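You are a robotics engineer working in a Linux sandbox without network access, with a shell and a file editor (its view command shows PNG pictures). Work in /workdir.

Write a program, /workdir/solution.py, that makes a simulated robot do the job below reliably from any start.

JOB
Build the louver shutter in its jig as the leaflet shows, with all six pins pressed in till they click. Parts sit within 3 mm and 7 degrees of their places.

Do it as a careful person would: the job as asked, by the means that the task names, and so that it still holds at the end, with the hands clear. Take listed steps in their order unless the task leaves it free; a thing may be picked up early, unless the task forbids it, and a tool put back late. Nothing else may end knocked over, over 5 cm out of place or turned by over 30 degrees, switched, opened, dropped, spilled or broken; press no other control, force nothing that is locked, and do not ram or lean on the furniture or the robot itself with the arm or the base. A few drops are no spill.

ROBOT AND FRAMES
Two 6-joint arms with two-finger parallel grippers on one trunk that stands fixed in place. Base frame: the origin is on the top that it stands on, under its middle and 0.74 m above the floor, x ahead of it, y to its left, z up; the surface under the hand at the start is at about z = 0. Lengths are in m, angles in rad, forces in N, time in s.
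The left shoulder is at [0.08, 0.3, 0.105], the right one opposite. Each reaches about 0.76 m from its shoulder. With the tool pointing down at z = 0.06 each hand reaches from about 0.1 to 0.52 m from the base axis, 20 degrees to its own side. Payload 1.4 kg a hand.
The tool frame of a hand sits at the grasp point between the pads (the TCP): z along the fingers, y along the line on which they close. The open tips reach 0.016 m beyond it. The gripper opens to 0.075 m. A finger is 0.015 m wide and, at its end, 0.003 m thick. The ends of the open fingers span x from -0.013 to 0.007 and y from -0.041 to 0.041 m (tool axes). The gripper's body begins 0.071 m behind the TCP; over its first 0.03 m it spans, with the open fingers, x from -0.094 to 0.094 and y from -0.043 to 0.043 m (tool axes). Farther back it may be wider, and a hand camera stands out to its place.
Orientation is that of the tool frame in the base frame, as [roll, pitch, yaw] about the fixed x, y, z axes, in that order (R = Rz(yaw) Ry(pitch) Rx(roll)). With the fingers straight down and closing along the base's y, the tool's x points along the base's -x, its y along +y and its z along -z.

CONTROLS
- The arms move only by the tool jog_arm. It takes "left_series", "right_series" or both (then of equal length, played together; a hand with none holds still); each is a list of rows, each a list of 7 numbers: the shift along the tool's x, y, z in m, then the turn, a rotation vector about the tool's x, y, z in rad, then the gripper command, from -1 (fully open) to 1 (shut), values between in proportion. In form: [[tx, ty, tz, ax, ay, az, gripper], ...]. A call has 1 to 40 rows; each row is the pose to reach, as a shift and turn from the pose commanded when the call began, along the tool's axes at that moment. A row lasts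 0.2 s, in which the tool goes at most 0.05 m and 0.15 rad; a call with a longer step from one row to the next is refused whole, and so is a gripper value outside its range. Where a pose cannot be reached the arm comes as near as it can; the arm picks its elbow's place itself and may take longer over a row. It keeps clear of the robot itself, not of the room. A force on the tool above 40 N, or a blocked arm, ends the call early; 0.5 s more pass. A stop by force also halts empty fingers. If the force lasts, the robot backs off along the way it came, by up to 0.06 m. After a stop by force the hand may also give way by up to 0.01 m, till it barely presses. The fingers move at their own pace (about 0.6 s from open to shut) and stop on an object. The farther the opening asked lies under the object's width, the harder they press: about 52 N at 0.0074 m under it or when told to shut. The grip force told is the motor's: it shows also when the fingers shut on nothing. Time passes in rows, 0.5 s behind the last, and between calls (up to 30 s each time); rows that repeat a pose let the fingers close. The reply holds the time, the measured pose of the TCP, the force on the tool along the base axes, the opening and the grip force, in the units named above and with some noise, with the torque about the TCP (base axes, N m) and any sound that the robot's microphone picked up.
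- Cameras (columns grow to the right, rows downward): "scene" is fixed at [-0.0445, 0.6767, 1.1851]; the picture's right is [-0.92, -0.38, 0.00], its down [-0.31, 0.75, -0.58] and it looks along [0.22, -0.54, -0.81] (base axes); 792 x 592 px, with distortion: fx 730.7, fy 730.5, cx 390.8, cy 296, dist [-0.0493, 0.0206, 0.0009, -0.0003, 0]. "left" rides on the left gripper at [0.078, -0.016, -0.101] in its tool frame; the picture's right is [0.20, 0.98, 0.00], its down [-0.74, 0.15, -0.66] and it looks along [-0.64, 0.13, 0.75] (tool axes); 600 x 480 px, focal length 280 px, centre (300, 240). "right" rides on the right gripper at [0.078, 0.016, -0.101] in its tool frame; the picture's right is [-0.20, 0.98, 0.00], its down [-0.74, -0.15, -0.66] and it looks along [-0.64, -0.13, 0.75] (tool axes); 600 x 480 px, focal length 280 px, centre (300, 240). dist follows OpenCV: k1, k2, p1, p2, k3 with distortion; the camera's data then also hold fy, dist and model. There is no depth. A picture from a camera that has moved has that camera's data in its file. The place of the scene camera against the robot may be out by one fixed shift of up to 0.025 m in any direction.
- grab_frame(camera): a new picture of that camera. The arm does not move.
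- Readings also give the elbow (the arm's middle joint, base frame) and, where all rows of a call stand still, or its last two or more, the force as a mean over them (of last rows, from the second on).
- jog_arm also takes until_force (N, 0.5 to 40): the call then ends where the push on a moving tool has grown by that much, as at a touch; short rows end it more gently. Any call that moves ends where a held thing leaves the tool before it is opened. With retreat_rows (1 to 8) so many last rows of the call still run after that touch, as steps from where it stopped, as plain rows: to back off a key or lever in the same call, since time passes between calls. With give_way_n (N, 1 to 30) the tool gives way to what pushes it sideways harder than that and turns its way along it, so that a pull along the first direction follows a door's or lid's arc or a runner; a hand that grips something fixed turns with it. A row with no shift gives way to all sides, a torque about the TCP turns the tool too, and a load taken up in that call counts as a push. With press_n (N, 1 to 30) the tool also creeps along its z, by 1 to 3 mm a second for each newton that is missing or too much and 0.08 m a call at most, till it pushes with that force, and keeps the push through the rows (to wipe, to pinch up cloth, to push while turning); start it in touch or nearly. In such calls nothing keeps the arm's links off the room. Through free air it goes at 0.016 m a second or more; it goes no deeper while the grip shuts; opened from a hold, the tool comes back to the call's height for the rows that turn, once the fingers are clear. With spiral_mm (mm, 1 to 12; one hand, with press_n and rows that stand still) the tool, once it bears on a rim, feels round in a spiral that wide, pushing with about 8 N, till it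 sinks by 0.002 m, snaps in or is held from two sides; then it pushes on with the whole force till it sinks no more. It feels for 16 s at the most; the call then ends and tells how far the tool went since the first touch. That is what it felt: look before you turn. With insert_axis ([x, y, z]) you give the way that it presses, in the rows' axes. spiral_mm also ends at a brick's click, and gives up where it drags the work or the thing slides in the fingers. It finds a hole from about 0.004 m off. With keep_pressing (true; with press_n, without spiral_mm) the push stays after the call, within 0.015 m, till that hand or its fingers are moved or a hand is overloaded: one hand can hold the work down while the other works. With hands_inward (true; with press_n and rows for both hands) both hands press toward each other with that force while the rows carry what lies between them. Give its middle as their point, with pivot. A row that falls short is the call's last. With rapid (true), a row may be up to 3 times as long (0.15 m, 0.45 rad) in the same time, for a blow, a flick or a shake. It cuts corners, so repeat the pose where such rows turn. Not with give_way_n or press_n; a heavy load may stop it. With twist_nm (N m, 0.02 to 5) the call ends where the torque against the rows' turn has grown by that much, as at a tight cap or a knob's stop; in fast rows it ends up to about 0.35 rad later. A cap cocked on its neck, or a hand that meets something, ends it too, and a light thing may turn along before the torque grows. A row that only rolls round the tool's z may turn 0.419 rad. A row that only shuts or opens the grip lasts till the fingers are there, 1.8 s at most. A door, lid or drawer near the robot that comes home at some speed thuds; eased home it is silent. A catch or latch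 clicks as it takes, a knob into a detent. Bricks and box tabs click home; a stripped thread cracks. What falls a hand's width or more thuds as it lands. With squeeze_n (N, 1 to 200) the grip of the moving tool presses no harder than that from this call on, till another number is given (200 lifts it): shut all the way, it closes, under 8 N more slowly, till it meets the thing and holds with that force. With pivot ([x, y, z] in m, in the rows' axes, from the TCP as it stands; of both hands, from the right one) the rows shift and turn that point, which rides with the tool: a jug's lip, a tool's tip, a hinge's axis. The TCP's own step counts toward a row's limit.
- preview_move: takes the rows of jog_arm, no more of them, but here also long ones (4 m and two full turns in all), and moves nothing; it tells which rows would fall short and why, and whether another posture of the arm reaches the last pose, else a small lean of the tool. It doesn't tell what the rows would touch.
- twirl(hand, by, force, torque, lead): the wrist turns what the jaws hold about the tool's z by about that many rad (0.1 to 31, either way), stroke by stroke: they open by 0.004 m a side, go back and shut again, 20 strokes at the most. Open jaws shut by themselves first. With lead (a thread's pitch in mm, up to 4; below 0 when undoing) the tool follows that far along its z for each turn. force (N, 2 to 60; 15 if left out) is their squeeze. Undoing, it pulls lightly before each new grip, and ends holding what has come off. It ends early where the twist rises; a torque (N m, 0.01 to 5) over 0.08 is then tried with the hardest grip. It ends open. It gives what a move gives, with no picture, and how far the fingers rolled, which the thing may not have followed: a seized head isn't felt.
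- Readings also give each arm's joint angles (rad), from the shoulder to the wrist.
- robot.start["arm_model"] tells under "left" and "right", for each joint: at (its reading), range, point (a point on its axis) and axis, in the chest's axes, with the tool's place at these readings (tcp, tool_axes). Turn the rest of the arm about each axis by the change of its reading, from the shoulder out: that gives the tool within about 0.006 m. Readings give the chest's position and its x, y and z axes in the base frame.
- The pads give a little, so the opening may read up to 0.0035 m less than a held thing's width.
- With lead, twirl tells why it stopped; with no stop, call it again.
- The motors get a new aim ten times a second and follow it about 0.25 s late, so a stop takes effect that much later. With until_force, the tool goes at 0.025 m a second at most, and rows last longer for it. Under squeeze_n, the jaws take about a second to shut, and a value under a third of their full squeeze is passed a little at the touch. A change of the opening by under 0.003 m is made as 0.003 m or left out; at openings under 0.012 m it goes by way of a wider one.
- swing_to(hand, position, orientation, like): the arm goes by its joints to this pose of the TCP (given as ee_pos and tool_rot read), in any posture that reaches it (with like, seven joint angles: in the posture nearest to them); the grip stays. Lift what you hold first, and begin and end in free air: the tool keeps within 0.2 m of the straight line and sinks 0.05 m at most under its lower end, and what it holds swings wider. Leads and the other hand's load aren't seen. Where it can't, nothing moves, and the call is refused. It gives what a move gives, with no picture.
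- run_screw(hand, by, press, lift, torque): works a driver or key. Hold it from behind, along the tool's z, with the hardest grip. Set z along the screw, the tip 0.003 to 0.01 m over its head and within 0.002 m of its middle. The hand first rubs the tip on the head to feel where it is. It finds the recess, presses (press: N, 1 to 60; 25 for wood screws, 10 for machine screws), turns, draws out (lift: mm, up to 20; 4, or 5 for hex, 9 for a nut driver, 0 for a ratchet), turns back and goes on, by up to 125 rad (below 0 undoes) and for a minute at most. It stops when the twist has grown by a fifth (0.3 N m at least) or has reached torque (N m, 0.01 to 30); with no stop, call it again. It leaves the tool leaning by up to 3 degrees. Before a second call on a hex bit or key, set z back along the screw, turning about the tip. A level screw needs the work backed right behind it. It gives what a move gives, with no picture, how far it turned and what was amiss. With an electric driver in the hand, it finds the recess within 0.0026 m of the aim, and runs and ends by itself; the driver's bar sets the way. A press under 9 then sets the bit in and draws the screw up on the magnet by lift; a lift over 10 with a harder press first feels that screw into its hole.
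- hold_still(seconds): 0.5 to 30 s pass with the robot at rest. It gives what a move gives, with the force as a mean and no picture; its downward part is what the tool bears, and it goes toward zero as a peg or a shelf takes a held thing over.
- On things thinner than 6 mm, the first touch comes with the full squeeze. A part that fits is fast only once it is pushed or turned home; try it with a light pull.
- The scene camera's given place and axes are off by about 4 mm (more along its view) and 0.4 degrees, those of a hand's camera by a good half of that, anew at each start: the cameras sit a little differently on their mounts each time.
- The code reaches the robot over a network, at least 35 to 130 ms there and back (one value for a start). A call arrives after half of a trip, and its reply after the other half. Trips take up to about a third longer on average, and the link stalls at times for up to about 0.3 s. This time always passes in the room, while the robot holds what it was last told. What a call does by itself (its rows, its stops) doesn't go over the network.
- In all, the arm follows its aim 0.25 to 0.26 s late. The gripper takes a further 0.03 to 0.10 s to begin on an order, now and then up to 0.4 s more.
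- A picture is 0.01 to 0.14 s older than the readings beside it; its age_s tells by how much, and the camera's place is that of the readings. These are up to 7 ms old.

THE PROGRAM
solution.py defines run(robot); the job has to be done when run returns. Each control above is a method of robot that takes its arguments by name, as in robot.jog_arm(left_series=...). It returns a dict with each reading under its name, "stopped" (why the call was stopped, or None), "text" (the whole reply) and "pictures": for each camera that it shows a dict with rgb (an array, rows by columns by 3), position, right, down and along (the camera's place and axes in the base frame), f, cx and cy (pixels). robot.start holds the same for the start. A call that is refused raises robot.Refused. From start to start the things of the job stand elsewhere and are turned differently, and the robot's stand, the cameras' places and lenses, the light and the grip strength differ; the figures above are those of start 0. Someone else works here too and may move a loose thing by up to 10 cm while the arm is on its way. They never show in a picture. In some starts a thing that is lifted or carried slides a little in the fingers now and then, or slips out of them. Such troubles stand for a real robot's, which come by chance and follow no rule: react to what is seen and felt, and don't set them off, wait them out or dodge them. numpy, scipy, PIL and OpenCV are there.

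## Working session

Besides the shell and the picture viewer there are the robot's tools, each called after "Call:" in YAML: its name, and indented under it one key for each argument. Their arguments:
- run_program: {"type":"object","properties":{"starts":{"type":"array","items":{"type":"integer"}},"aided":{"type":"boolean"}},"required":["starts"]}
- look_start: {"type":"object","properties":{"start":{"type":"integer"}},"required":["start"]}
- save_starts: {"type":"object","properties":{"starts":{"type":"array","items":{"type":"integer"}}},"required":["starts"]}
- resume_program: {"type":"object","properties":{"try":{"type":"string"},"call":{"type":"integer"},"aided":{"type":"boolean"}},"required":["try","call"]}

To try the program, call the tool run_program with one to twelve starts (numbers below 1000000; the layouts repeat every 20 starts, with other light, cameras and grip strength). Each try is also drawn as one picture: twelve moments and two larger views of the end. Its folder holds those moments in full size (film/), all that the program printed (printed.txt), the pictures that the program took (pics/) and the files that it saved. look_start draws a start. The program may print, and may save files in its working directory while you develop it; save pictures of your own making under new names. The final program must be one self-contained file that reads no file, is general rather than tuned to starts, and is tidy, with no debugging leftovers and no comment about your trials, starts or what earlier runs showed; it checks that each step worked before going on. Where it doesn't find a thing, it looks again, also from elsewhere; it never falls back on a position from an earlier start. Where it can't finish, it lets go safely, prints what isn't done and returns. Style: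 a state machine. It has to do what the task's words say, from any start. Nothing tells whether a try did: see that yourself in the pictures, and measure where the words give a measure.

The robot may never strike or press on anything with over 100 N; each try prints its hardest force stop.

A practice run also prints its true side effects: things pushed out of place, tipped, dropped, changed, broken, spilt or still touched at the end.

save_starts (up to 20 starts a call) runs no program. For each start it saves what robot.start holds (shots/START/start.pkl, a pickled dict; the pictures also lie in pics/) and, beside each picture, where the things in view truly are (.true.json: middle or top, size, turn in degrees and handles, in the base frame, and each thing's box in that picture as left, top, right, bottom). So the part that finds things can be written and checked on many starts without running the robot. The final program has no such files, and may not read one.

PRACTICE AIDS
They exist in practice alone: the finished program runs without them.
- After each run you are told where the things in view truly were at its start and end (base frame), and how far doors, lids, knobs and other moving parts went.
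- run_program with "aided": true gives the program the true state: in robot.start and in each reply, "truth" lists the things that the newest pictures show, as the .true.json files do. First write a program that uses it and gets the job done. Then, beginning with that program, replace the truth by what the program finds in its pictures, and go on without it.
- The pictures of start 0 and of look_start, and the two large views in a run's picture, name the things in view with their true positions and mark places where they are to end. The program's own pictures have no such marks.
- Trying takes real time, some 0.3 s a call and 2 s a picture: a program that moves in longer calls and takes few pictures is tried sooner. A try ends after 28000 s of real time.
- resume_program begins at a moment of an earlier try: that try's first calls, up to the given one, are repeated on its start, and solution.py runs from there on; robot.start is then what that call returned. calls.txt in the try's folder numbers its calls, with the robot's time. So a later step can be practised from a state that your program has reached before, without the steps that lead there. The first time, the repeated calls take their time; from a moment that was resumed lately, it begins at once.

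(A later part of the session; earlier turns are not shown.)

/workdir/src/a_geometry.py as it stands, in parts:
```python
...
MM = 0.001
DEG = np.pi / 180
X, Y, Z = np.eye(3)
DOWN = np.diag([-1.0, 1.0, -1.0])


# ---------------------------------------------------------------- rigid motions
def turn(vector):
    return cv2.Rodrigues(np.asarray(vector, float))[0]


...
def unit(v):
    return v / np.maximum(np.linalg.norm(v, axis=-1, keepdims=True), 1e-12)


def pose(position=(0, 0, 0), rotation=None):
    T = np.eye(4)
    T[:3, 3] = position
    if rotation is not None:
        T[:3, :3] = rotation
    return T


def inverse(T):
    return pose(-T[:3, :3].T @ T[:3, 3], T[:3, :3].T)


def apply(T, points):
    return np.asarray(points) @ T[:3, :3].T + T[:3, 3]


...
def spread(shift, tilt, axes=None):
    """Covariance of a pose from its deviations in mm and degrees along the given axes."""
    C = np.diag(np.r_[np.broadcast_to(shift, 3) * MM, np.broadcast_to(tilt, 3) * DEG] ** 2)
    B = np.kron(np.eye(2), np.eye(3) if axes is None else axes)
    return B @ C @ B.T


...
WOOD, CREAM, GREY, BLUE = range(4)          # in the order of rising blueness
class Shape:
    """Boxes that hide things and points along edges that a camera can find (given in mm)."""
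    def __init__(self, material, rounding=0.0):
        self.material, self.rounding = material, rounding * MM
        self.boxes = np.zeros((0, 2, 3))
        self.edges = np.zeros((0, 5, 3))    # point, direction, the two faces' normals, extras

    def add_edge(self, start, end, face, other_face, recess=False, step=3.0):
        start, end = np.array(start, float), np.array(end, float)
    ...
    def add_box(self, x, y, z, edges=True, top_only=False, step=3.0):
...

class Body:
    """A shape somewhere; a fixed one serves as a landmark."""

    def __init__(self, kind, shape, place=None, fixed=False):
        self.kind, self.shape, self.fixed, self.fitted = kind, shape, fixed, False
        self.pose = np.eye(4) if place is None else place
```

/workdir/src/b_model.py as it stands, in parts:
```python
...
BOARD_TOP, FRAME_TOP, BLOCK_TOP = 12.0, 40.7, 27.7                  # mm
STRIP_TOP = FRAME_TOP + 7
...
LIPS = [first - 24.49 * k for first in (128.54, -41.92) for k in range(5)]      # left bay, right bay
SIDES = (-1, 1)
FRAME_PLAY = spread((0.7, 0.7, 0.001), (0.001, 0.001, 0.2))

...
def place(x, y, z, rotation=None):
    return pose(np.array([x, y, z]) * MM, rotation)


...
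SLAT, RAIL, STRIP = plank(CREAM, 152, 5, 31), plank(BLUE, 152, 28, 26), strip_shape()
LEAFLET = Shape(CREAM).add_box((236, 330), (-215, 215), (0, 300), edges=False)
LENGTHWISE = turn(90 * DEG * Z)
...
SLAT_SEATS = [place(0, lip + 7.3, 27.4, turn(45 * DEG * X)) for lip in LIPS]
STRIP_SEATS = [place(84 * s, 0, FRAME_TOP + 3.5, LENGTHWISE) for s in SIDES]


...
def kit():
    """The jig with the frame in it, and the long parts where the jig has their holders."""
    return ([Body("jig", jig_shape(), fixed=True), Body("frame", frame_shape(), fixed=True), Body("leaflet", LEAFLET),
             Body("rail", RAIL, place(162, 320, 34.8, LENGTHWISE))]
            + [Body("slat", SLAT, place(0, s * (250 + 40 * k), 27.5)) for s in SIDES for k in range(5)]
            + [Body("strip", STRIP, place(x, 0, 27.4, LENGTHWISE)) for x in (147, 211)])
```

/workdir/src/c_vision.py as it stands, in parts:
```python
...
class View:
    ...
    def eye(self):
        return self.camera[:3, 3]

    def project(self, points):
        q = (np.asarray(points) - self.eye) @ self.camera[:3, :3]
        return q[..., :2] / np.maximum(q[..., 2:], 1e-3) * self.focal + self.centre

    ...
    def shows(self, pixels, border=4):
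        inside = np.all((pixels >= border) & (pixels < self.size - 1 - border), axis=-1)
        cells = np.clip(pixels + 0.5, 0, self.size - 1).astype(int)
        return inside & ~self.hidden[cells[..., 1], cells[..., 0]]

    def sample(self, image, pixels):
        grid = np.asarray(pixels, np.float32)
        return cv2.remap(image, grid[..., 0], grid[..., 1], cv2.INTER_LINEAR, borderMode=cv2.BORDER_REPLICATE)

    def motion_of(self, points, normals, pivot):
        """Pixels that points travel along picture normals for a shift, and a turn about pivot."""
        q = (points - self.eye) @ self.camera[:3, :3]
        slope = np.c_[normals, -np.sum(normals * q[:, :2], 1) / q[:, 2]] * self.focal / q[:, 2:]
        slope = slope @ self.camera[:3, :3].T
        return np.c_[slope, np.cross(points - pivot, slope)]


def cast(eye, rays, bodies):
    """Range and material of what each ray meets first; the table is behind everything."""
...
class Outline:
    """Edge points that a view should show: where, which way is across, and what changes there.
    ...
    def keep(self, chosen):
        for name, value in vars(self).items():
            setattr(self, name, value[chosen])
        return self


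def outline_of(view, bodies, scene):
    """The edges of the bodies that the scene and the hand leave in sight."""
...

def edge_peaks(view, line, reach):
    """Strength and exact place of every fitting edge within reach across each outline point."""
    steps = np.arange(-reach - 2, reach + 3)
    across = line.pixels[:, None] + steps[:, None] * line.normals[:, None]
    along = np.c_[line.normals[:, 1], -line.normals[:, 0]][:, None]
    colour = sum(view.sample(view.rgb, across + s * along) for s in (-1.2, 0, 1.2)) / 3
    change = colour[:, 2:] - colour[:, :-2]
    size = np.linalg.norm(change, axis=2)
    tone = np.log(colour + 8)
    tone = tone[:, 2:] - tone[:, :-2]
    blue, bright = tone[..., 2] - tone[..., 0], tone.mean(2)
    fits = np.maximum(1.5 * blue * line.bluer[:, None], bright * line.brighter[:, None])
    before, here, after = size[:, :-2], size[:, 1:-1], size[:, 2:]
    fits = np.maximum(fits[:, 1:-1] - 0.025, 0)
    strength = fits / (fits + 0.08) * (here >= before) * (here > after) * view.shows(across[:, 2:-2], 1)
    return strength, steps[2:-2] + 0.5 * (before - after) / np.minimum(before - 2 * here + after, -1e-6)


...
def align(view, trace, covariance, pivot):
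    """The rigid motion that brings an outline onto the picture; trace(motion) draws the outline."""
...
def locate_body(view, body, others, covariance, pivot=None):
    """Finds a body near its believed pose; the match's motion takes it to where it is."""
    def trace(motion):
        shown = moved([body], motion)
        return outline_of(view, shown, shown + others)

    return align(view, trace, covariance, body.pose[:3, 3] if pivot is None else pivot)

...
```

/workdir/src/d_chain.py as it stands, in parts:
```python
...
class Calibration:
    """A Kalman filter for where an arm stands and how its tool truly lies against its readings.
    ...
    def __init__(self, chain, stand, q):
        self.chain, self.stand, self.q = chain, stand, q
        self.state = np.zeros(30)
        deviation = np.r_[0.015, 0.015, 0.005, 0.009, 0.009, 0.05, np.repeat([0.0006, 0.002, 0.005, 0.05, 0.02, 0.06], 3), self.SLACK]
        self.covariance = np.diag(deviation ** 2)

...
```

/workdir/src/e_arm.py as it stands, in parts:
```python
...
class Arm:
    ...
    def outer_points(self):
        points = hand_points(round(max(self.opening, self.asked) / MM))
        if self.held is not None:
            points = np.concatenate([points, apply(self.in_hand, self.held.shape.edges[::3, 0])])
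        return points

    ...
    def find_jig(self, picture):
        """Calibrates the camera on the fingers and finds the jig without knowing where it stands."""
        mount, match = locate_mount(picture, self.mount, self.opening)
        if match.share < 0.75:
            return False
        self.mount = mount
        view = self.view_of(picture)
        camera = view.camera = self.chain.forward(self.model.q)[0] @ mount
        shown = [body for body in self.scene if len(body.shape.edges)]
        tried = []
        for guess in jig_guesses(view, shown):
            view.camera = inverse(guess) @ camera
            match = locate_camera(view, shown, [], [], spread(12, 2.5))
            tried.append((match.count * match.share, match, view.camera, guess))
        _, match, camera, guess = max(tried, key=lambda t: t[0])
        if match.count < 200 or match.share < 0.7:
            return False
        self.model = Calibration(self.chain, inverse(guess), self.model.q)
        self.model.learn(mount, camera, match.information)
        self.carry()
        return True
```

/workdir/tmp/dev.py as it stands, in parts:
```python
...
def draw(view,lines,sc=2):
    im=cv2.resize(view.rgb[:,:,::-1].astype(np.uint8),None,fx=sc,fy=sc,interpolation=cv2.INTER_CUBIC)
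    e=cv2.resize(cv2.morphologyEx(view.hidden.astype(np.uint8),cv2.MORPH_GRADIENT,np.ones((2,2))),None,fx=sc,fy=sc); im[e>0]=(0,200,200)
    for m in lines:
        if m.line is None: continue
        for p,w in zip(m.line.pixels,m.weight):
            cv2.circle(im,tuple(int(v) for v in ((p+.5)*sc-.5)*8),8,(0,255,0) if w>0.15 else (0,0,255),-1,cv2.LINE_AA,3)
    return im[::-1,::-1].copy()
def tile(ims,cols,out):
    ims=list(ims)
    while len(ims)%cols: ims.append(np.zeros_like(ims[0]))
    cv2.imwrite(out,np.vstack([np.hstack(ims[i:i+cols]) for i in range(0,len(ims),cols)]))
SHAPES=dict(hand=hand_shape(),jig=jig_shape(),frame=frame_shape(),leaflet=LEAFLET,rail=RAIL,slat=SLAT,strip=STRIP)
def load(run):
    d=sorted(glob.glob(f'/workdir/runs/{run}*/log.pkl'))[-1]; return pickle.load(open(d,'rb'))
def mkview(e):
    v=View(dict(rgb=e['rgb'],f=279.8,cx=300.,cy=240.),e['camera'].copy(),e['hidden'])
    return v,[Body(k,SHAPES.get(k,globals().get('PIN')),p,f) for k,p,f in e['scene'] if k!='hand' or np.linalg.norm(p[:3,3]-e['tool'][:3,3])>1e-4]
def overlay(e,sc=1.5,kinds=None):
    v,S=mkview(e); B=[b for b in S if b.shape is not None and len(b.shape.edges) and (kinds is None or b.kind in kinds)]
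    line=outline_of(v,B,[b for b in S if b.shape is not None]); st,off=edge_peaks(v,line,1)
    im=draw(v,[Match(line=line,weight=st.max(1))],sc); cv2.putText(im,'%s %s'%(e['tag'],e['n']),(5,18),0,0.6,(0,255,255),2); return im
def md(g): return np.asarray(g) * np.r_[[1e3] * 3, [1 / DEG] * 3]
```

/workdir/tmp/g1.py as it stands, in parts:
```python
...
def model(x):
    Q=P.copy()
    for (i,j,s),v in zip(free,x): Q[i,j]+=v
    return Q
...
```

View /workdir/tmp/a.png

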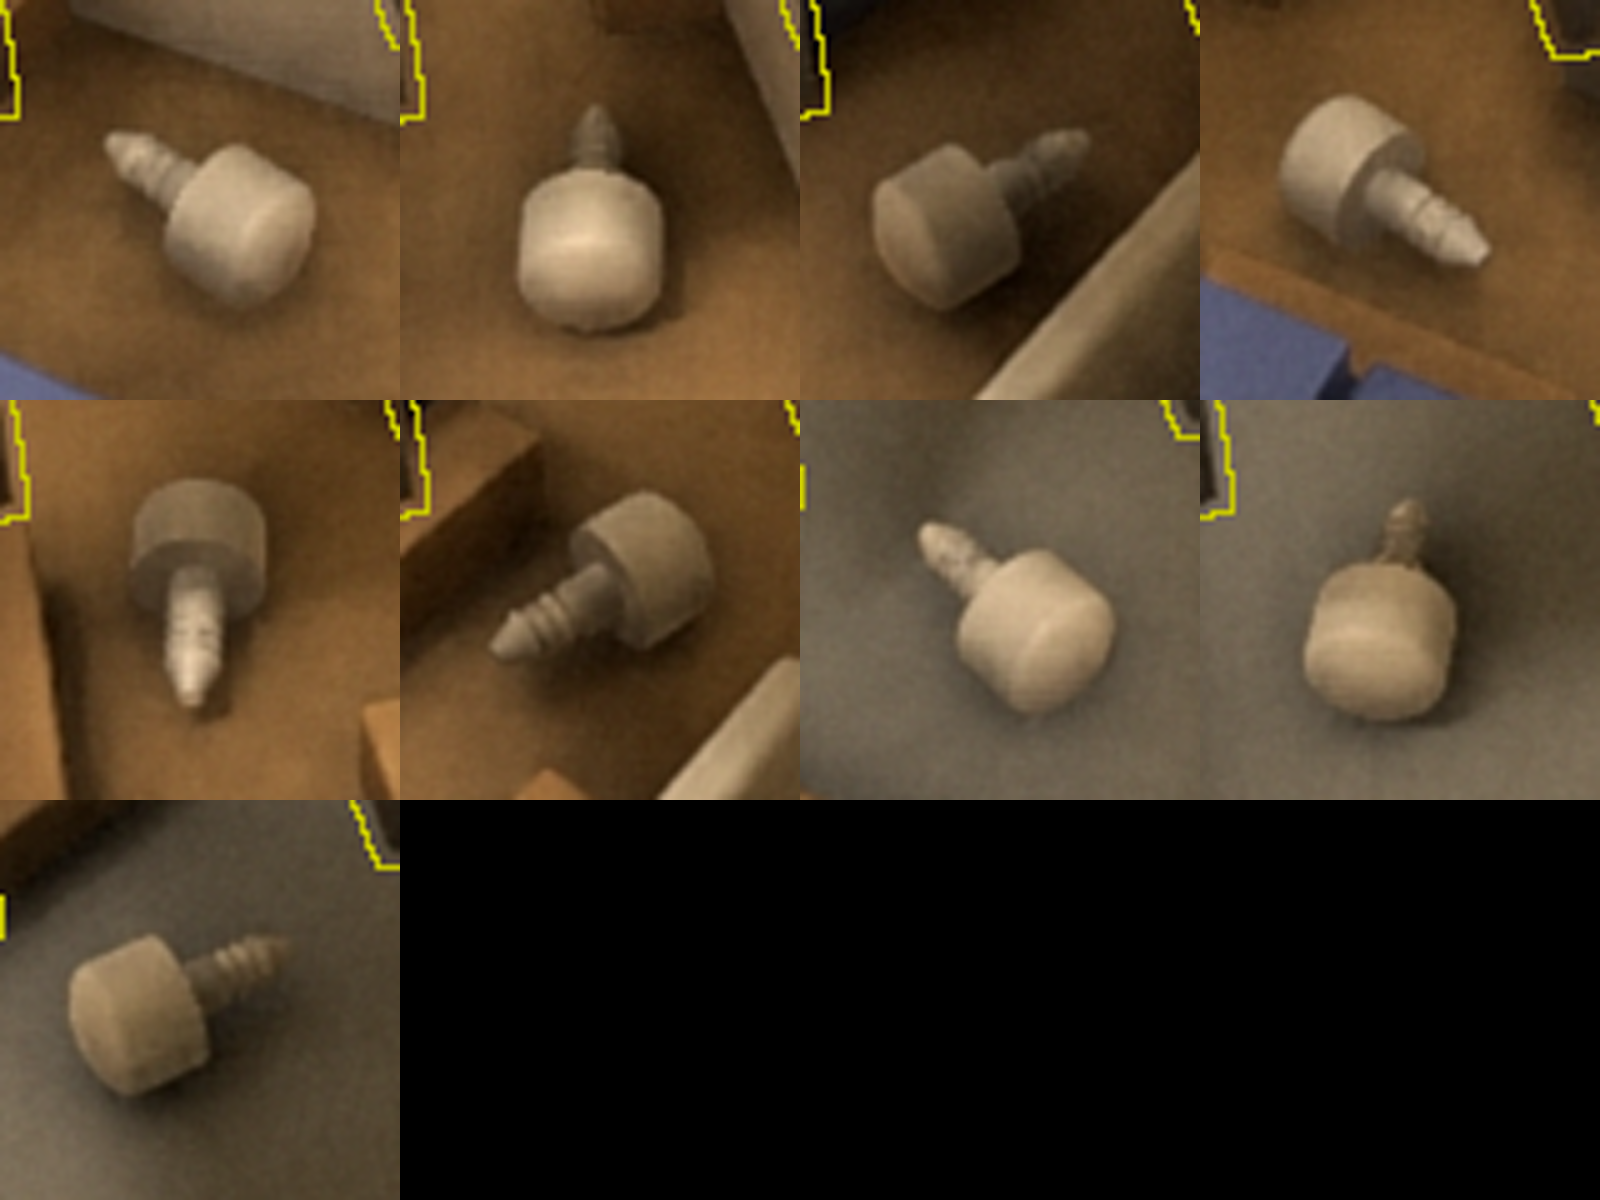

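```bash
cd /workdir; python - <<'EOF'
p='src/a_geometry.py'; s=open(p).read()
s=s.replace("""        self.edges = np.zeros((0, 5, 3))    # point, direction, the two faces' normals, extras
""","""        self.edges = np.zeros((0, 5, 3))    # point, direction, the two faces' normals, extras
        self.hulls = []                     # points all over each convex piece of a turned part
""")
s=s.replace("""

class Body:""","""
    def add_turned(self, *profile):
        angles = np.arange(24) * np.pi / 12
        self.hulls.append(np.array([(r * np.cos(a), r * np.sin(a), z) for z, r in profile for a in angles]) * MM)
        heights, radii = np.transpose(profile)
        side = 0.9 * radii.max() * np.array(SIDES)
        return self.add_box(side, side, (heights.min(), heights.max()), edges=False)

    @property
    def points(self):
        return np.concatenate([self.edges[::3, 0]] + [hull[::3] for hull in self.hulls])


class Body:""")
s=s.replace("DOWN = np.diag([-1.0, 1.0, -1.0])\n","DOWN = np.diag([-1.0, 1.0, -1.0])\nSIDES = (-1, 1)\n")
open(p,'w').write(s)
p='src/b_model.py'; s=open(p).read()
s=s.replace("SIDES = (-1, 1)\n","")
s=s.replace("LEAFLET = Shape(CREAM).add_box((236, 330), (-215, 215), (0, 300), edges=False)","""LEAFLET = Shape(CREAM).add_box((0, 60), (-215, 215), (0, 300), edges=False)
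# A pin has its origin under its head and its z from the point to the head.
PIN = Shape(CREAM).add_turned((0, 7.5), (8, 7.5), (9.3, 6), (10.2, 3.5), (10.5, 0)).add_turned((-15.5, 1.1), (-11.8, 2.8), (0, 2.8))""")
s=s.replace('Body("leaflet", LEAFLET),','\n             Body("leaflet", LEAFLET, place(238, 0, 0, turn(30 * DEG * Y))),').replace("fixed=True), \n","fixed=True),\n")
s=s.replace("STRIP_SEATS = [place(84 * s, 0, FRAME_TOP + 3.5, LENGTHWISE) for s in SIDES]","STRIP_SEATS = [place(84 * s, 0, FRAME_TOP + 3.5, LENGTHWISE) for s in SIDES]\nPIN_SEATS = [place(84 * s, 170 * k, STRIP_TOP) for k in (1, -1, 0) for s in SIDES]")
open(p,'w').write(s)
p='src/e_arm.py'; s=open(p).read()
s=s.replace("self.held.shape.edges[::3, 0]","self.held.shape.points")
s=s.replace("Calibration(self.chain, inverse(guess), self.model.q)","Calibration(self.chain, pose(-guess[:3, 3]), self.model.q)")
open(p,'w').write(s)
p='src/d_chain.py'; s=open(p).read()
s=s.replace("deviation = np.r_[0.015, 0.015, 0.005, 0.009, 0.009, 0.05,","deviation = np.r_[0.05, 0.05, 0.005, 0.009, 0.009, 0.04,")
open(p,'w').write(s)
p='src/c_vision.py'; s=open(p).read()
s=s.replace('''def edge_peaks(view, line, reach):''','''def silhouette_of(view, body, scene):
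    """The outer contour of a turned part, as far as it is in sight."""
    hulls = [apply(body.pose, hull) for hull in body.shape.hulls]
    flat = [view.project(hull).astype(np.float32) for hull in hulls]
    orders = [cv2.convexHull(pixels, returnPoints=False)[:, 0] for pixels in flat]
    rows = []
    for k, (hull, pixels, order) in enumerate(zip(hulls, flat, orders)):
        loop, other = np.r_[order, order[0]], flat[1 - k][orders[1 - k]]
        run = np.r_[0, np.cumsum(np.linalg.norm(np.diff(pixels[loop], axis=0), axis=1))]
        stops = np.linspace(0, run[-1], int(np.clip(run[-1] / 2, 12, 60)), endpoint=False)
        here, ahead, behind = (np.transpose([np.interp(stops + step, run, c, period=run[-1]) for c in hull[loop].T]) for step in (0, 1, -1))
        outside = [cv2.pointPolygonTest(other, tuple(pixel), True) < -1 for pixel in view.project(here)]
        rows.append(np.stack([here, unit(ahead - behind), unit(hull.mean(0) - here)], 1)[outside])
    line = Outline(view, *np.concatenate(rows).transpose(1, 0, 2))
    probes = np.concatenate([line.pixels, line.pixels + 2 * line.normals])
    reach, material = (a.reshape(2, -1) for a in cast(view.eye, view.rays(probes), scene))
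    line.bluer = np.sign(material[1] - CREAM)
    return line.keep(view.shows(line.pixels) & (reach[0] > np.linalg.norm(line.points - view.eye, axis=1) - 3 * MM))


def edge_peaks(view, line, reach):''')
s=s.replace("""        return outline_of(view, shown, shown + others)

    return align(view, trace, covariance, body""","""        return silhouette_of(view, shown[0], others) if body.shape.hulls else outline_of(view, shown, shown + others)

    return align(view, trace, covariance, body""")
s+='''

def support(places, bodies):
    """Height of the top surface at each of the places."""
    rays = unit(np.c_[places, np.full(len(places), -30.0)])
    return 30 + rays[:, 2] * np.minimum(cast(30 * Z, rays, bodies)[0], 30 / -rays[:, 2] * (len(bodies) >= 0))


def lying(head, heading):
    """A pin on its side with the middle of its head at a point and its tip toward a heading."""
    R = turn(heading * Z) @ turn(-90 * DEG * Y)
    return pose(head - 5 * MM * R[:, 2], R)


def round_spots(view, bodies, count):
    """Where on the things in view something of the size and colour of a pin's head seems to lie."""
    grid = np.indices((190, 190)).reshape(2, -1).T * 3 * MM - 0.285 + view.eye[:2]
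    pixels = view.project(np.c_[grid, np.full(len(grid), 0.02)])
    grid = grid[view.shows(pixels)]
    heads = np.c_[grid, support(grid, bodies) + 7.5 * MM]
    ranges = np.linalg.norm(heads - view.eye, axis=1)
    reach, material = cast(view.eye, unit(heads - view.eye), bodies)
    heads, material = (a[(reach > ranges) & (ranges < 0.34) & (heads[:, 2] < 0.06)] for a in (heads, material))
    sight = unit(heads - view.eye)
    across = unit(np.cross(sight, Z + 0.01 * X))[:, None]
    angles = np.arange(12)[:, None] * np.pi / 6
    ring = across * np.cos(angles) + np.cross(sight[:, None], across) * np.sin(angles)
    tone = np.log(cv2.GaussianBlur(view.rgb, None, 1.0) + 8)
    inner, outer = (view.project(heads[:, None] + radius * MM * ring) for radius in (4, 10.5))
    change = view.sample(tone, outer) - view.sample(tone, inner)
    bluer = (change[..., 2] - change[..., 0]) * np.sign(material - CREAM)[:, None]
    contrast = np.clip(bluer / 0.25, -0.5, 1) + np.clip(-change[..., 1] / 0.35, -0.5, 1)
    score = np.sort(contrast * view.shows(outer), axis=1)[:, 1:7].mean(1)
    spots = []
    for k in np.argsort(-score)[:1500]:
        if score[k] > 0.35 and len(spots) < count and all(np.linalg.norm(heads[k] - spot) > 11 * MM for spot in spots):
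            spots.append(heads[k])
    return spots


def fit_pin(view, head, bodies):
    """The pose of a pin that lies near a spot, and the share of its contour that the picture bears out."""
    tried = []
    for heading in np.arange(0, 360, 20) * DEG:
        line = silhouette_of(view, Body("pin", PIN, lying(head, heading)), bodies)
        if len(line.points) > 25:
            strength = edge_peaks(view, line, 10)[0]
            strength = np.maximum(strength, 0.7 * maximum_filter1d(strength, 3, axis=1))
            cells = np.rint(SMALL_SHIFTS @ view.motion_of(line.points, line.normals, head)[:, :2].T).astype(int)
            score = strength[np.arange(len(strength)), np.clip(cells + 10, 0, 20)].mean(1)
            tried.append((score.max(), lying(head + np.r_[SMALL_SHIFTS[score.argmax()], 0], heading)))
    best = 0.0, None
    for _, guess in sorted(tried, key=lambda t: -t[0])[:2]:
        match = locate_body(view, Body("pin", PIN, guess), bodies, spread((1, 1, 0.5), (3, 3, 8)), head)
        if match.share > best[0]:
            best = match.share, match.motion @ guess
    return best


SMALL_SHIFTS = np.array(list(product(np.arange(-3.5, 3.6, 0.5), repeat=2))) * MM
'''
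s=s.replace("return 30 + rays[:, 2] * np.minimum(cast(30 * Z, rays, bodies)[0], 30 / -rays[:, 2] * (len(bodies) >= 0))","return 30 + rays[:, 2] * cast(30 * Z, rays, bodies)[0]")
open(p,'w').write(s)
p='tmp/dev.py'; s=open(p).read()
s=s.replace("SHAPES=dict(","SHAPES=dict(pin=PIN,")
s=s.replace("cv2.putText(im,'%s %s'%(e['tag']","[cv2.circle(im,tuple(int(x) for x in ((v.size-1-p+.5)*sc-.5)*8),6,(255,0,255),-1,cv2.LINE_AA,3) for b in S if b.kind=='pin' and v.shows(v.project(b.pose[:3,3])) for p in silhouette_of(v,b,[]).pixels]; cv2.putText(im,'%s %s'%(e['tag']")
s=s.replace("Body(k,SHAPES.get(k,globals().get('PIN')),p,f)","Body(k,SHAPES[k],p if k!='leaflet' else kit()[2].pose,f)")
open(p,'w').write(s)
EOF
cd tmp; export OMP_NUM_THREADS=1; cat > p1.py <<'EOF'
from dev import *
np.set_printoptions(precision=1,suppress=True,linewidth=200)
LOG,V=load('014_start0'); ims=[]
for e in V[14:]:
    v,S=mkview(e); t=time.time(); sp=round_spots(v,S,14); t1=time.time()-t; F=[fit_pin(v,h,S) for h in sp]
    print(e['tag'],len(sp),'%.2f %.2f'%(t1,time.time()-t),[(round(s,2),*(apply(T,5*MM*Z)/MM).round(1).tolist()) for s,T in F if s>0.6],[round(s,2) for s,T in F if s<=0.6])
    if e['tag']=='close':
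        s,T=min([f for f in F if f[1] is not None],key=lambda f:np.linalg.norm(f[1][:3,3]-e['pin'])); m=locate_body(v,Body('pin',PIN,T),S,spread(1,3))
        u=v.project(e['pin']).astype(int); im=draw(v,[m],5)[::-1,::-1]; ims.append(im[(u[1]-36)*5:(u[1]+36)*5,(u[0]-36)*5:(u[0]+36)*5][::-1,::-1])
tile(ims,5,'a.png')
EOF
python p1.py
```

```text
survey 14 0.11 0.86 [(0.95, 7.7, -221.5, 19.7), (0.79, 91.0, -219.6, 19.6)] [0.39, 0.46, 0.4, 0.49, 0.52, 0.46, 0.48, 0.35, 0.38, 0.5, 0.4, 0.28]
survey 6 0.11 0.43 [(1.0, 170.8, -414.2, 19.5), (0.95, 197.2, -471.8, 7.3), (1.0, 227.8, -368.7, 19.6)] [0.42, 0.33, 0.45]
survey 14 0.10 0.94 [(0.75, 171.4, -414.1, 19.4), (1.0, -63.4, -478.0, 7.4)] [0.46, 0.38, 0.48, 0.36, 0.43, 0.44, 0.39, 0.36, 0.41, 0.43, 0.4, 0.4]
survey 6 0.10 0.42 [(0.92, 170.8, -413.9, 19.5), (1.0, 197.1, -471.6, 7.4), (0.88, 227.6, -368.4, 19.7), (0.8, 239.9, -367.0, 7.1)] [0.31, 0.3]
close 6 0.07 0.38 [(0.98, 7.7, -221.2, 19.7), (0.98, 90.9, -219.6, 19.6)] [0.41, 0.0, 0.55, 0.25]
close 6 0.08 0.43 [(1.0, 7.6, -221.3, 19.6), (0.81, 91.6, -219.4, 19.1)] [0.51, 0.44, 0.39, 0.32]
close 9 0.07 0.65 [(0.9, 7.4, -221.5, 19.7)] [0.4, 0.41, 0.47, 0.43, 0.47, 0.41, 0.46, 0.41]
close 5 0.07 0.38 [(0.95, 7.6, -221.0, 19.9), (0.93, 91.2, -219.9, 19.5)] [0.26, 0.41, 0.24]
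close 9 0.08 0.60 [(0.96, 91.3, -219.9, 19.6), (0.71, 172.6, -417.0, 18.9), (0.76, 9.4, -221.7, 19.5), (0.67, 170.1, -414.2, 19.7)] [0.59, 0.49, 0.53, 0.34, 0.42]
close 10 0.07 0.72 [(0.89, 91.3, -219.8, 19.5), (0.86, 7.3, -221.3, 19.7)] [0.38, 0.35, 0.46, 0.48, 0.43, 0.47, 0.43, 0.53]
close 1 0.07 0.13 [(0.98, -63.1, -478.3, 7.4)] []
close 14 0.08 0.77 [(0.93, -62.9, -477.7, 7.5), (0.71, -25.6, -393.5, 19.4), (0.74, 51.0, -355.2, 31.9), (0.65, -32.1, -389.0, 19.5)] [0.4, 0.0, 0.56, 0.56, 0.0, 0.5, 0.38, 0.39, 0.33, 0.45]
close 4 0.07 0.24 [(0.9, -63.2, -477.7, 7.7)] [0.0, 0.19, 0.41]
```

```bash
cd /workdir; ls; ls src dev tmp runs; wc -l src/*.py dev/*.py; cat build.sh; cat src/a_geometry.py src/b_model.py
```

```text
build.sh
dev
pics
runs
shots
solution.py
src
start0
tmp
dev:
explore1.py
explore2.py
explore3.py
rec.py
t_hand.py
t_rail.py
t_settle.py
t_slat.py
t_strip.py

runs:
002_start1
003_start2
004_start2
005_start2
006_start10
006_start13
006_start7
007_start10
008_start10
008_start3
009_start0
009_start10
010_start6
011_start6
012_start0
012_start6
013_start1
013_start6
014_start0
014_start1

src:
a_geometry.py
b_model.py
c_vision.py
d_chain.py
e_arm.py
f_skills.py

tmp:
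a.png
an.py
b.png
ba.pkl
cams.pkl
dev.py
fake.py
g1.py
g2.py
g3.py
h1.py
h2.py
h3.py
h4.py
h5.py
jig0.py
k1.py
k2.py
k3.py
k4.py
k5.py
kin.py
log.pkl
m.py
mont.py
mont0.png
mont12.png
mont18.png
mont6.png
p1.py
r1.py
t1.py
t10.py
t2.py
t3.py
t4.py
t5.py
t6.py
t7.py
t8.py
t9.py
v.py
views.pkl
z.py
  140 src/a_geometry.py
  160 src/b_model.py
  363 src/c_vision.py
  139 src/d_chain.py
  201 src/e_arm.py
   56 src/f_skills.py
   30 dev/explore1.py
   21 dev/explore2.py
   20 dev/explore3.py
   31 dev/rec.py
   27 dev/t_hand.py
   28 dev/t_rail.py
   29 dev/t_settle.py
   33 dev/t_slat.py
   45 dev/t_strip.py
 1323 total
#!/bin/bash
# build.sh [dev files...] : concatenates the modules (and dev files) into solution.py
cd /workdir; cat src/[a-y]_*.py "$@" > solution.py; python -c "import ast;ast.parse(open('solution.py').read())" && wc -l solution.py
from functools import lru_cache
from itertools import product

import cv2
import numpy as np
from scipy.ndimage import gaussian_filter1d, maximum_filter1d
from scipy.spatial.transform import Rotation

MM = 0.001
DEG = np.pi / 180
X, Y, Z = np.eye(3)
DOWN = np.diag([-1.0, 1.0, -1.0])
SIDES = (-1, 1)


# ---------------------------------------------------------------- rigid motions

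def turn(vector):
    return cv2.Rodrigues(np.asarray(vector, float))[0]


def turn_of(matrix):
    return Rotation.from_matrix(matrix).as_rotvec()


def unit(v):
    return v / np.maximum(np.linalg.norm(v, axis=-1, keepdims=True), 1e-12)


def pose(position=(0, 0, 0), rotation=None):
    T = np.eye(4)
    T[:3, 3] = position
    if rotation is not None:
        T[:3, :3] = rotation
    return T


def inverse(T):
    return pose(-T[:3, :3].T @ T[:3, 3], T[:3, :3].T)


def apply(T, points):
    return np.asarray(points) @ T[:3, :3].T + T[:3, 3]


def shifted(T, vector):
    return pose(T[:3, 3] + vector, T[:3, :3])


def about(point, delta):
    """The motion that turns by delta[3:] about a point and shifts it by delta[:3]."""
    R = turn(delta[3:])
    return pose(point - R @ point + delta[:3], R)


def gap(A, B):
    """Shift and turn that take pose A to pose B."""
    return np.r_[B[:3, 3] - A[:3, 3], turn_of(B[:3, :3] @ A[:3, :3].T)]


def between(A, B, share):
    return about(A[:3, 3], share * gap(A, B)) @ A


def spread(shift, tilt, axes=None):
    """Covariance of a pose from its deviations in mm and degrees along the given axes."""
    C = np.diag(np.r_[np.broadcast_to(shift, 3) * MM, np.broadcast_to(tilt, 3) * DEG] ** 2)
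    B = np.kron(np.eye(2), np.eye(3) if axes is None else axes)
    return B @ C @ B.T


def upright(yaw=0.0, pitch=0.0):
    """Fingers down, camera behind them as seen along yaw; pitch swings the fingertips ahead."""
    return turn(yaw * Z) @ turn(-pitch * Y) @ DOWN


# ---------------------------------------------------------------- solids

WOOD, CREAM, GREY, BLUE = range(4)          # in the order of rising blueness


class Shape:
    """Boxes that hide things and points along edges that a camera can find (given in mm)."""

    def __init__(self, material, rounding=0.0):
        self.material, self.rounding = material, rounding * MM
        self.boxes = np.zeros((0, 2, 3))
        self.edges = np.zeros((0, 5, 3))    # point, direction, the two faces' normals, extras
        self.hulls = []                     # points all over each convex piece of a turned part

    def add_edge(self, start, end, face, other_face, recess=False, step=3.0):
        start, end = np.array(start, float), np.array(end, float)
        count = max(int(np.linalg.norm(end - start) / step), 1)
        rows = np.zeros((count, 5, 3))
        rows[:, 0] = (start + np.outer((np.arange(count) + 0.5) / count, end - start)) * MM
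        rows[:, 1:4] = unit(end - start), face, other_face
        rows[:, 4, 0], rows[:, 4, 1], rows[:, 4, 2] = recess, np.arange(count) - count // 2, step * MM
        self.edges = np.concatenate([self.edges, rows])
        return self

    def add_box(self, x, y, z, edges=True, top_only=False, step=3.0):
        span = np.sort(np.array([x, y, z], float), axis=1)
        corner = self.rounding / MM * np.array([0.7, -0.7])
        self.boxes = np.concatenate([self.boxes, span.T[None] * MM])
        for axis in range(3 if edges else 0):
            a, b = sorted(((axis + 1) % 3, (axis + 2) % 3))
            for i, j in ((0, 0), (0, 1), (1, 0), (1, 1)):
                if top_only and (b != 2 or j == 0):
                    continue
                ends = np.zeros((2, 3))
                ends[:, axis], ends[:, a], ends[:, b] = span[axis] + corner, span[a, i], span[b, j]
                self.add_edge(*ends, np.eye(3)[b] * (2 * j - 1), np.eye(3)[a] * (2 * i - 1),
                              step=min(step, np.ptp(ends[:, axis]) / 3.1))
        return self

    def add_hole(self, centre, radius, face=Z):
        for angle in np.arange(12) * np.pi / 6:
            out = np.cos(angle) * X + np.sin(angle) * Y
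            point, along = np.array(centre) + radius * out, np.cross(Z, out)
            self.add_edge(point - along, point + along, face, -out, recess=True)
        return self

    def add_turned(self, *profile):
        angles = np.arange(24) * np.pi / 12
        self.hulls.append(np.array([(r * np.cos(a), r * np.sin(a), z) for z, r in profile for a in angles]) * MM)
        heights, radii = np.transpose(profile)
        side = 0.9 * radii.max() * np.array(SIDES)
        return self.add_box(side, side, (heights.min(), heights.max()), edges=False)

    @property
    def points(self):
        return np.concatenate([self.edges[::3, 0]] + [hull[::3] for hull in self.hulls])


class Body:
    """A shape somewhere; a fixed one serves as a landmark."""

    def __init__(self, kind, shape, place=None, fixed=False):
        self.kind, self.shape, self.fixed, self.fitted = kind, shape, fixed, False
        self.pose = np.eye(4) if place is None else place


# ---------------------------------------------------------------- the kit
# The world frame is the jig's: its origin lies on the table under the middle of the shutter,
# x points away from the robot and y to its left.

BOARD_TOP, FRAME_TOP, BLOCK_TOP = 12.0, 40.7, 27.7                  # mm
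STRIP_TOP = FRAME_TOP + 7
BLOCK_MIDDLE = (161.8, -320.0)
LIPS = [first - 24.49 * k for first in (128.54, -41.92) for k in range(5)]      # left bay, right bay
FRAME_PLAY = spread((0.7, 0.7, 0.001), (0.001, 0.001, 0.2))


def jig_shape():
    shape = Shape(WOOD).add_box((-117.5, 240.8), (-449, 449), (0, BOARD_TOP), top_only=True)
    x, y = BLOCK_MIDDLE

    def add_block(across, along, top):
        shape.add_box(across, along, (BOARD_TOP, top), top_only=True)

    add_block((x - 45, x + 45), (y - 75, y + 75), BLOCK_TOP)
    for s in SIDES:
        for k in (-1, 0, 1):
            shape.add_hole((x + 25 * s, y + 50 * k, BLOCK_TOP), 3.2)
        add_block((x - 25, x + 25), (320 + 45.1 * s, 320 + 54.9 * s), 21.5)
        add_block((126.8, 232), (115 * s, 125 * s), 23.4)
        for t in SIDES:
            add_block((47.1 * t, 62.9 * t), (230 * s, 430 * s), 24.3)
            add_block((101.4 * t, 114.9 * t), (110 * s, 160 * s), 25.4)
            add_block((55 * t, 94.7 * t), (186.3 * s, 200.9 * s), 25.4)
    return shape


def frame_shape():
    shape = Shape(BLUE)
    inner, back, outer, bay, end, pocket = 67.9, 76.9, 100.1, 155.1, 184.9, 14.26
    low, top, end_top = BOARD_TOP, FRAME_TOP, 44.4
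    for s in SIDES:
        shape.add_box((s * inner, s * outer), (-end, end), (low, top), edges=False)
        shape.add_box((-inner, inner), (s * bay, s * end), (low, end_top), edges=False)
        shape.add_edge((s * outer, -end, top), (s * outer, end, top), Z, s * X)
        shape.add_edge((s * outer, -end, low), (s * outer, end, low), -Z, s * X)
        shape.add_edge((s * inner, -bay, low), (s * inner, bay, low), -Z, -s * X)
        shape.add_edge((s * back, -pocket, top), (s * back, pocket, top), Z, -s * X, recess=True)
        for k in (-1, 0, 1):
            shape.add_hole((84 * s, 170 * k, top), 2.96)
        for t in SIDES:
            y = s * (end if t > 0 else bay)
            shape.add_edge((s * inner, t * end, top), (s * outer, t * end, top), Z, t * Y)
            shape.add_edge((s * inner, t * pocket, top), (s * back, t * pocket, top), Z, -t * Y, recess=True)
            shape.add_edge((s * outer, t * end, low), (s * outer, t * end, top), s * X, t * Y)
            shape.add_edge((-inner, y, end_top), (inner, y, end_top), Z, s * t * Y)
            shape.add_edge((-inner, y, low), (inner, y, low), -Z, s * t * Y)
        for k, lip in enumerate(LIPS):
            shape.add_edge((s * inner, lip, top), (s * back, lip, top), Z, -Y, recess=True, step=2.5)
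            shape.add_edge((s * back, lip, top), (s * back, lip - 7, top), Z, -s * X, recess=True)
            shape.add_edge((s * inner, lip + 1, top), (s * inner, lip + (10 if k % 5 else 25), top), Z, -s * X, step=2.5)
    return shape


def plank(material, length, width, height):
    return Shape(material, 1.5 if material == CREAM else 0.7).add_box((-length / 2, length / 2), (-width / 2, width / 2), (-height / 2, height / 2))


def strip_shape():
    shape = plank(BLUE, 370, 32, 7)
    for k in (-1, 0, 1):
        for face in (Z, -Z):
            shape.add_hole(170 * k * X + 3.5 * face, 3.5, face)
    return shape


def place(x, y, z, rotation=None):
    return pose(np.array([x, y, z]) * MM, rotation)


# Every long part has its length along its own x; the fingers close along its y.
SLAT, RAIL, STRIP = plank(CREAM, 152, 5, 31), plank(BLUE, 152, 28, 26), strip_shape()
LEAFLET = Shape(CREAM).add_box((0, 60), (-215, 215), (0, 300), edges=False)
# A pin has its origin under its head and its z from the point to the head.
PIN = Shape(CREAM).add_turned((0, 7.5), (8, 7.5), (9.3, 6), (10.2, 3.5), (10.5, 0)).add_turned((-15.5, 1.1), (-11.8, 2.8), (0, 2.8))
LENGTHWISE = turn(90 * DEG * Z)
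RAIL_SEAT = place(0, 0, 27.9)
SLAT_SEATS = [place(0, lip + 7.3, 27.4, turn(45 * DEG * X)) for lip in LIPS]
STRIP_SEATS = [place(84 * s, 0, FRAME_TOP + 3.5, LENGTHWISE) for s in SIDES]
PIN_SEATS = [place(84 * s, 170 * k, STRIP_TOP) for k in (1, -1, 0) for s in SIDES]


# ---------------------------------------------------------------- the hand (tool frame, mm)

TIP = 15.5 * MM                             # how far the fingers reach beyond the tool point
TIP_CORNERS = np.array([(-5 * MM, 0, TIP), (7 * MM, 0, TIP)])
FULL_OPENING = 75 * MM
FINGER_FRONT = 7.0
FINGER_LEVELS = np.array([                  # z, x of the back edge, thickness
    (15.5, -5, 2.8), (-2.2, -19.7, 5.8), (-12, -28.6, 7.5), (-35.6, -53, 17.3),
    (-45.6, -84, 21.5), (-50, -94, 23.3), (-71, -94, 27)])
FINGER_OUTLINE = np.array([                 # as the hand's camera sees it; y counts from the pad
    (7.11, 23.27, -50), (7.08, 7.51, -12.06), (7, 2.73, 15.04), (7, 0, 14.79),
    (-4.49, 0, 14.91), (-19.68, 0.27, -2.2), (-50.13, 2.44, -35.6)])
HAND_BOXES = (((-94, 20), (-45, 45), (-101, -71)), ((-80, 0), (-35, 35), (-200, -101)), ((20, 98), (-30, 30), (-124, -96)))


def finger_slice(z, side, opening, step=None):
    """Points round a finger at one level: its corners, or a point every step mm."""
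    back, thickness = (np.interp(-z, -FINGER_LEVELS[:, 0], FINGER_LEVELS[:, k]) for k in (1, 2))
    count = 2 if step is None else int((FINGER_FRONT - back) / step) + 2
    return [(x, side * (opening / MM / 2 + y), z) for x in np.linspace(back, FINGER_FRONT, count) for y in (0, thickness)]


@lru_cache(maxsize=None)
def hand_points(opening_mm):
    levels = (15.5, 12, 8, 4, 0, -5, -12, -20, -28, -35.6, -45.6, -50, -60)
    points = [p for side in SIDES for z in levels for p in finger_slice(z, side, opening_mm * MM, 4 + (15.5 - z) / 6)]
    points += [p for box in HAND_BOXES for p in product(*(np.linspace(*span, n) for span, n in zip(box, (5, 4, 2))))]
    return np.array(points) * MM


def hand_shape():
    """The hand as the other arm has to reckon with it."""
    shape = Shape(GREY).add_box((-25, 7), (-10, 10), (-15, 15), edges=False).add_box((-75, 7), (-35, 35), (-71, -15), edges=False)
    for box in HAND_BOXES:
        shape.add_box(*box, edges=False)
    return shape


def hand_mask(view, opening):
    """The pixels that the hand covers in a view given in its tool frame."""
    mask = np.zeros(view.rgb.shape[:2], np.uint8)
    hulls = [finger_slice(a, side, opening) + finger_slice(b, side, opening)
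             for side in SIDES for a, b in zip(FINGER_LEVELS[:, 0], FINGER_LEVELS[1:, 0])]
    hulls += [list(product((-94, 20), (-47, 47), (-101, -68))), list(product((-94, 12), (-60, 60), (-110, -76))),
              list(product((-94, 12), (0, 50), (-71, -62))), list(product((-94, 12), (-50, 0), (-71, -62)))]
    for hull in hulls:
        cv2.fillConvexPoly(mask, cv2.convexHull(np.rint(view.project(np.array(hull) * MM)).astype(np.int32)), 1)
    return cv2.dilate(mask, np.ones((5, 5))) > 0


def clearance(points, bodies):
    """Distance from each point to the nearest of the bodies or the table."""
    flat = points.reshape(-1, 3)
    nearest = flat[:, 2].copy()
    for body in bodies:
        local = ((flat - body.pose[:3, 3]) @ body.pose[:3, :3]).T
        bounds = local.min(1), local.max(1)
        for low, high in body.shape.boxes:
            if np.max(np.maximum(low - bounds[1], bounds[0] - high)) < 0.04:
                outside = np.maximum(low[:, None] - local, local - high[:, None])
                distance = np.sqrt(np.sum(np.maximum(outside, 0) ** 2, 0)) + np.minimum(outside.max(0), 0)
                nearest = np.minimum(nearest, distance)
    return np.minimum(nearest, 0.04).reshape(points.shape[:-1])


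def kit():
    """The jig with the frame in it, and the long parts where the jig has their holders."""
    return ([Body("jig", jig_shape(), fixed=True), Body("frame", frame_shape(), fixed=True),
             Body("leaflet", LEAFLET, place(238, 0, 0, turn(30 * DEG * Y))),
             Body("rail", RAIL, place(162, 320, 34.8, LENGTHWISE))]
            + [Body("slat", SLAT, place(0, s * (250 + 40 * k), 27.5)) for s in SIDES for k in range(5)]
            + [Body("strip", STRIP, place(x, 0, 27.4, LENGTHWISE)) for x in (147, 211)])
```

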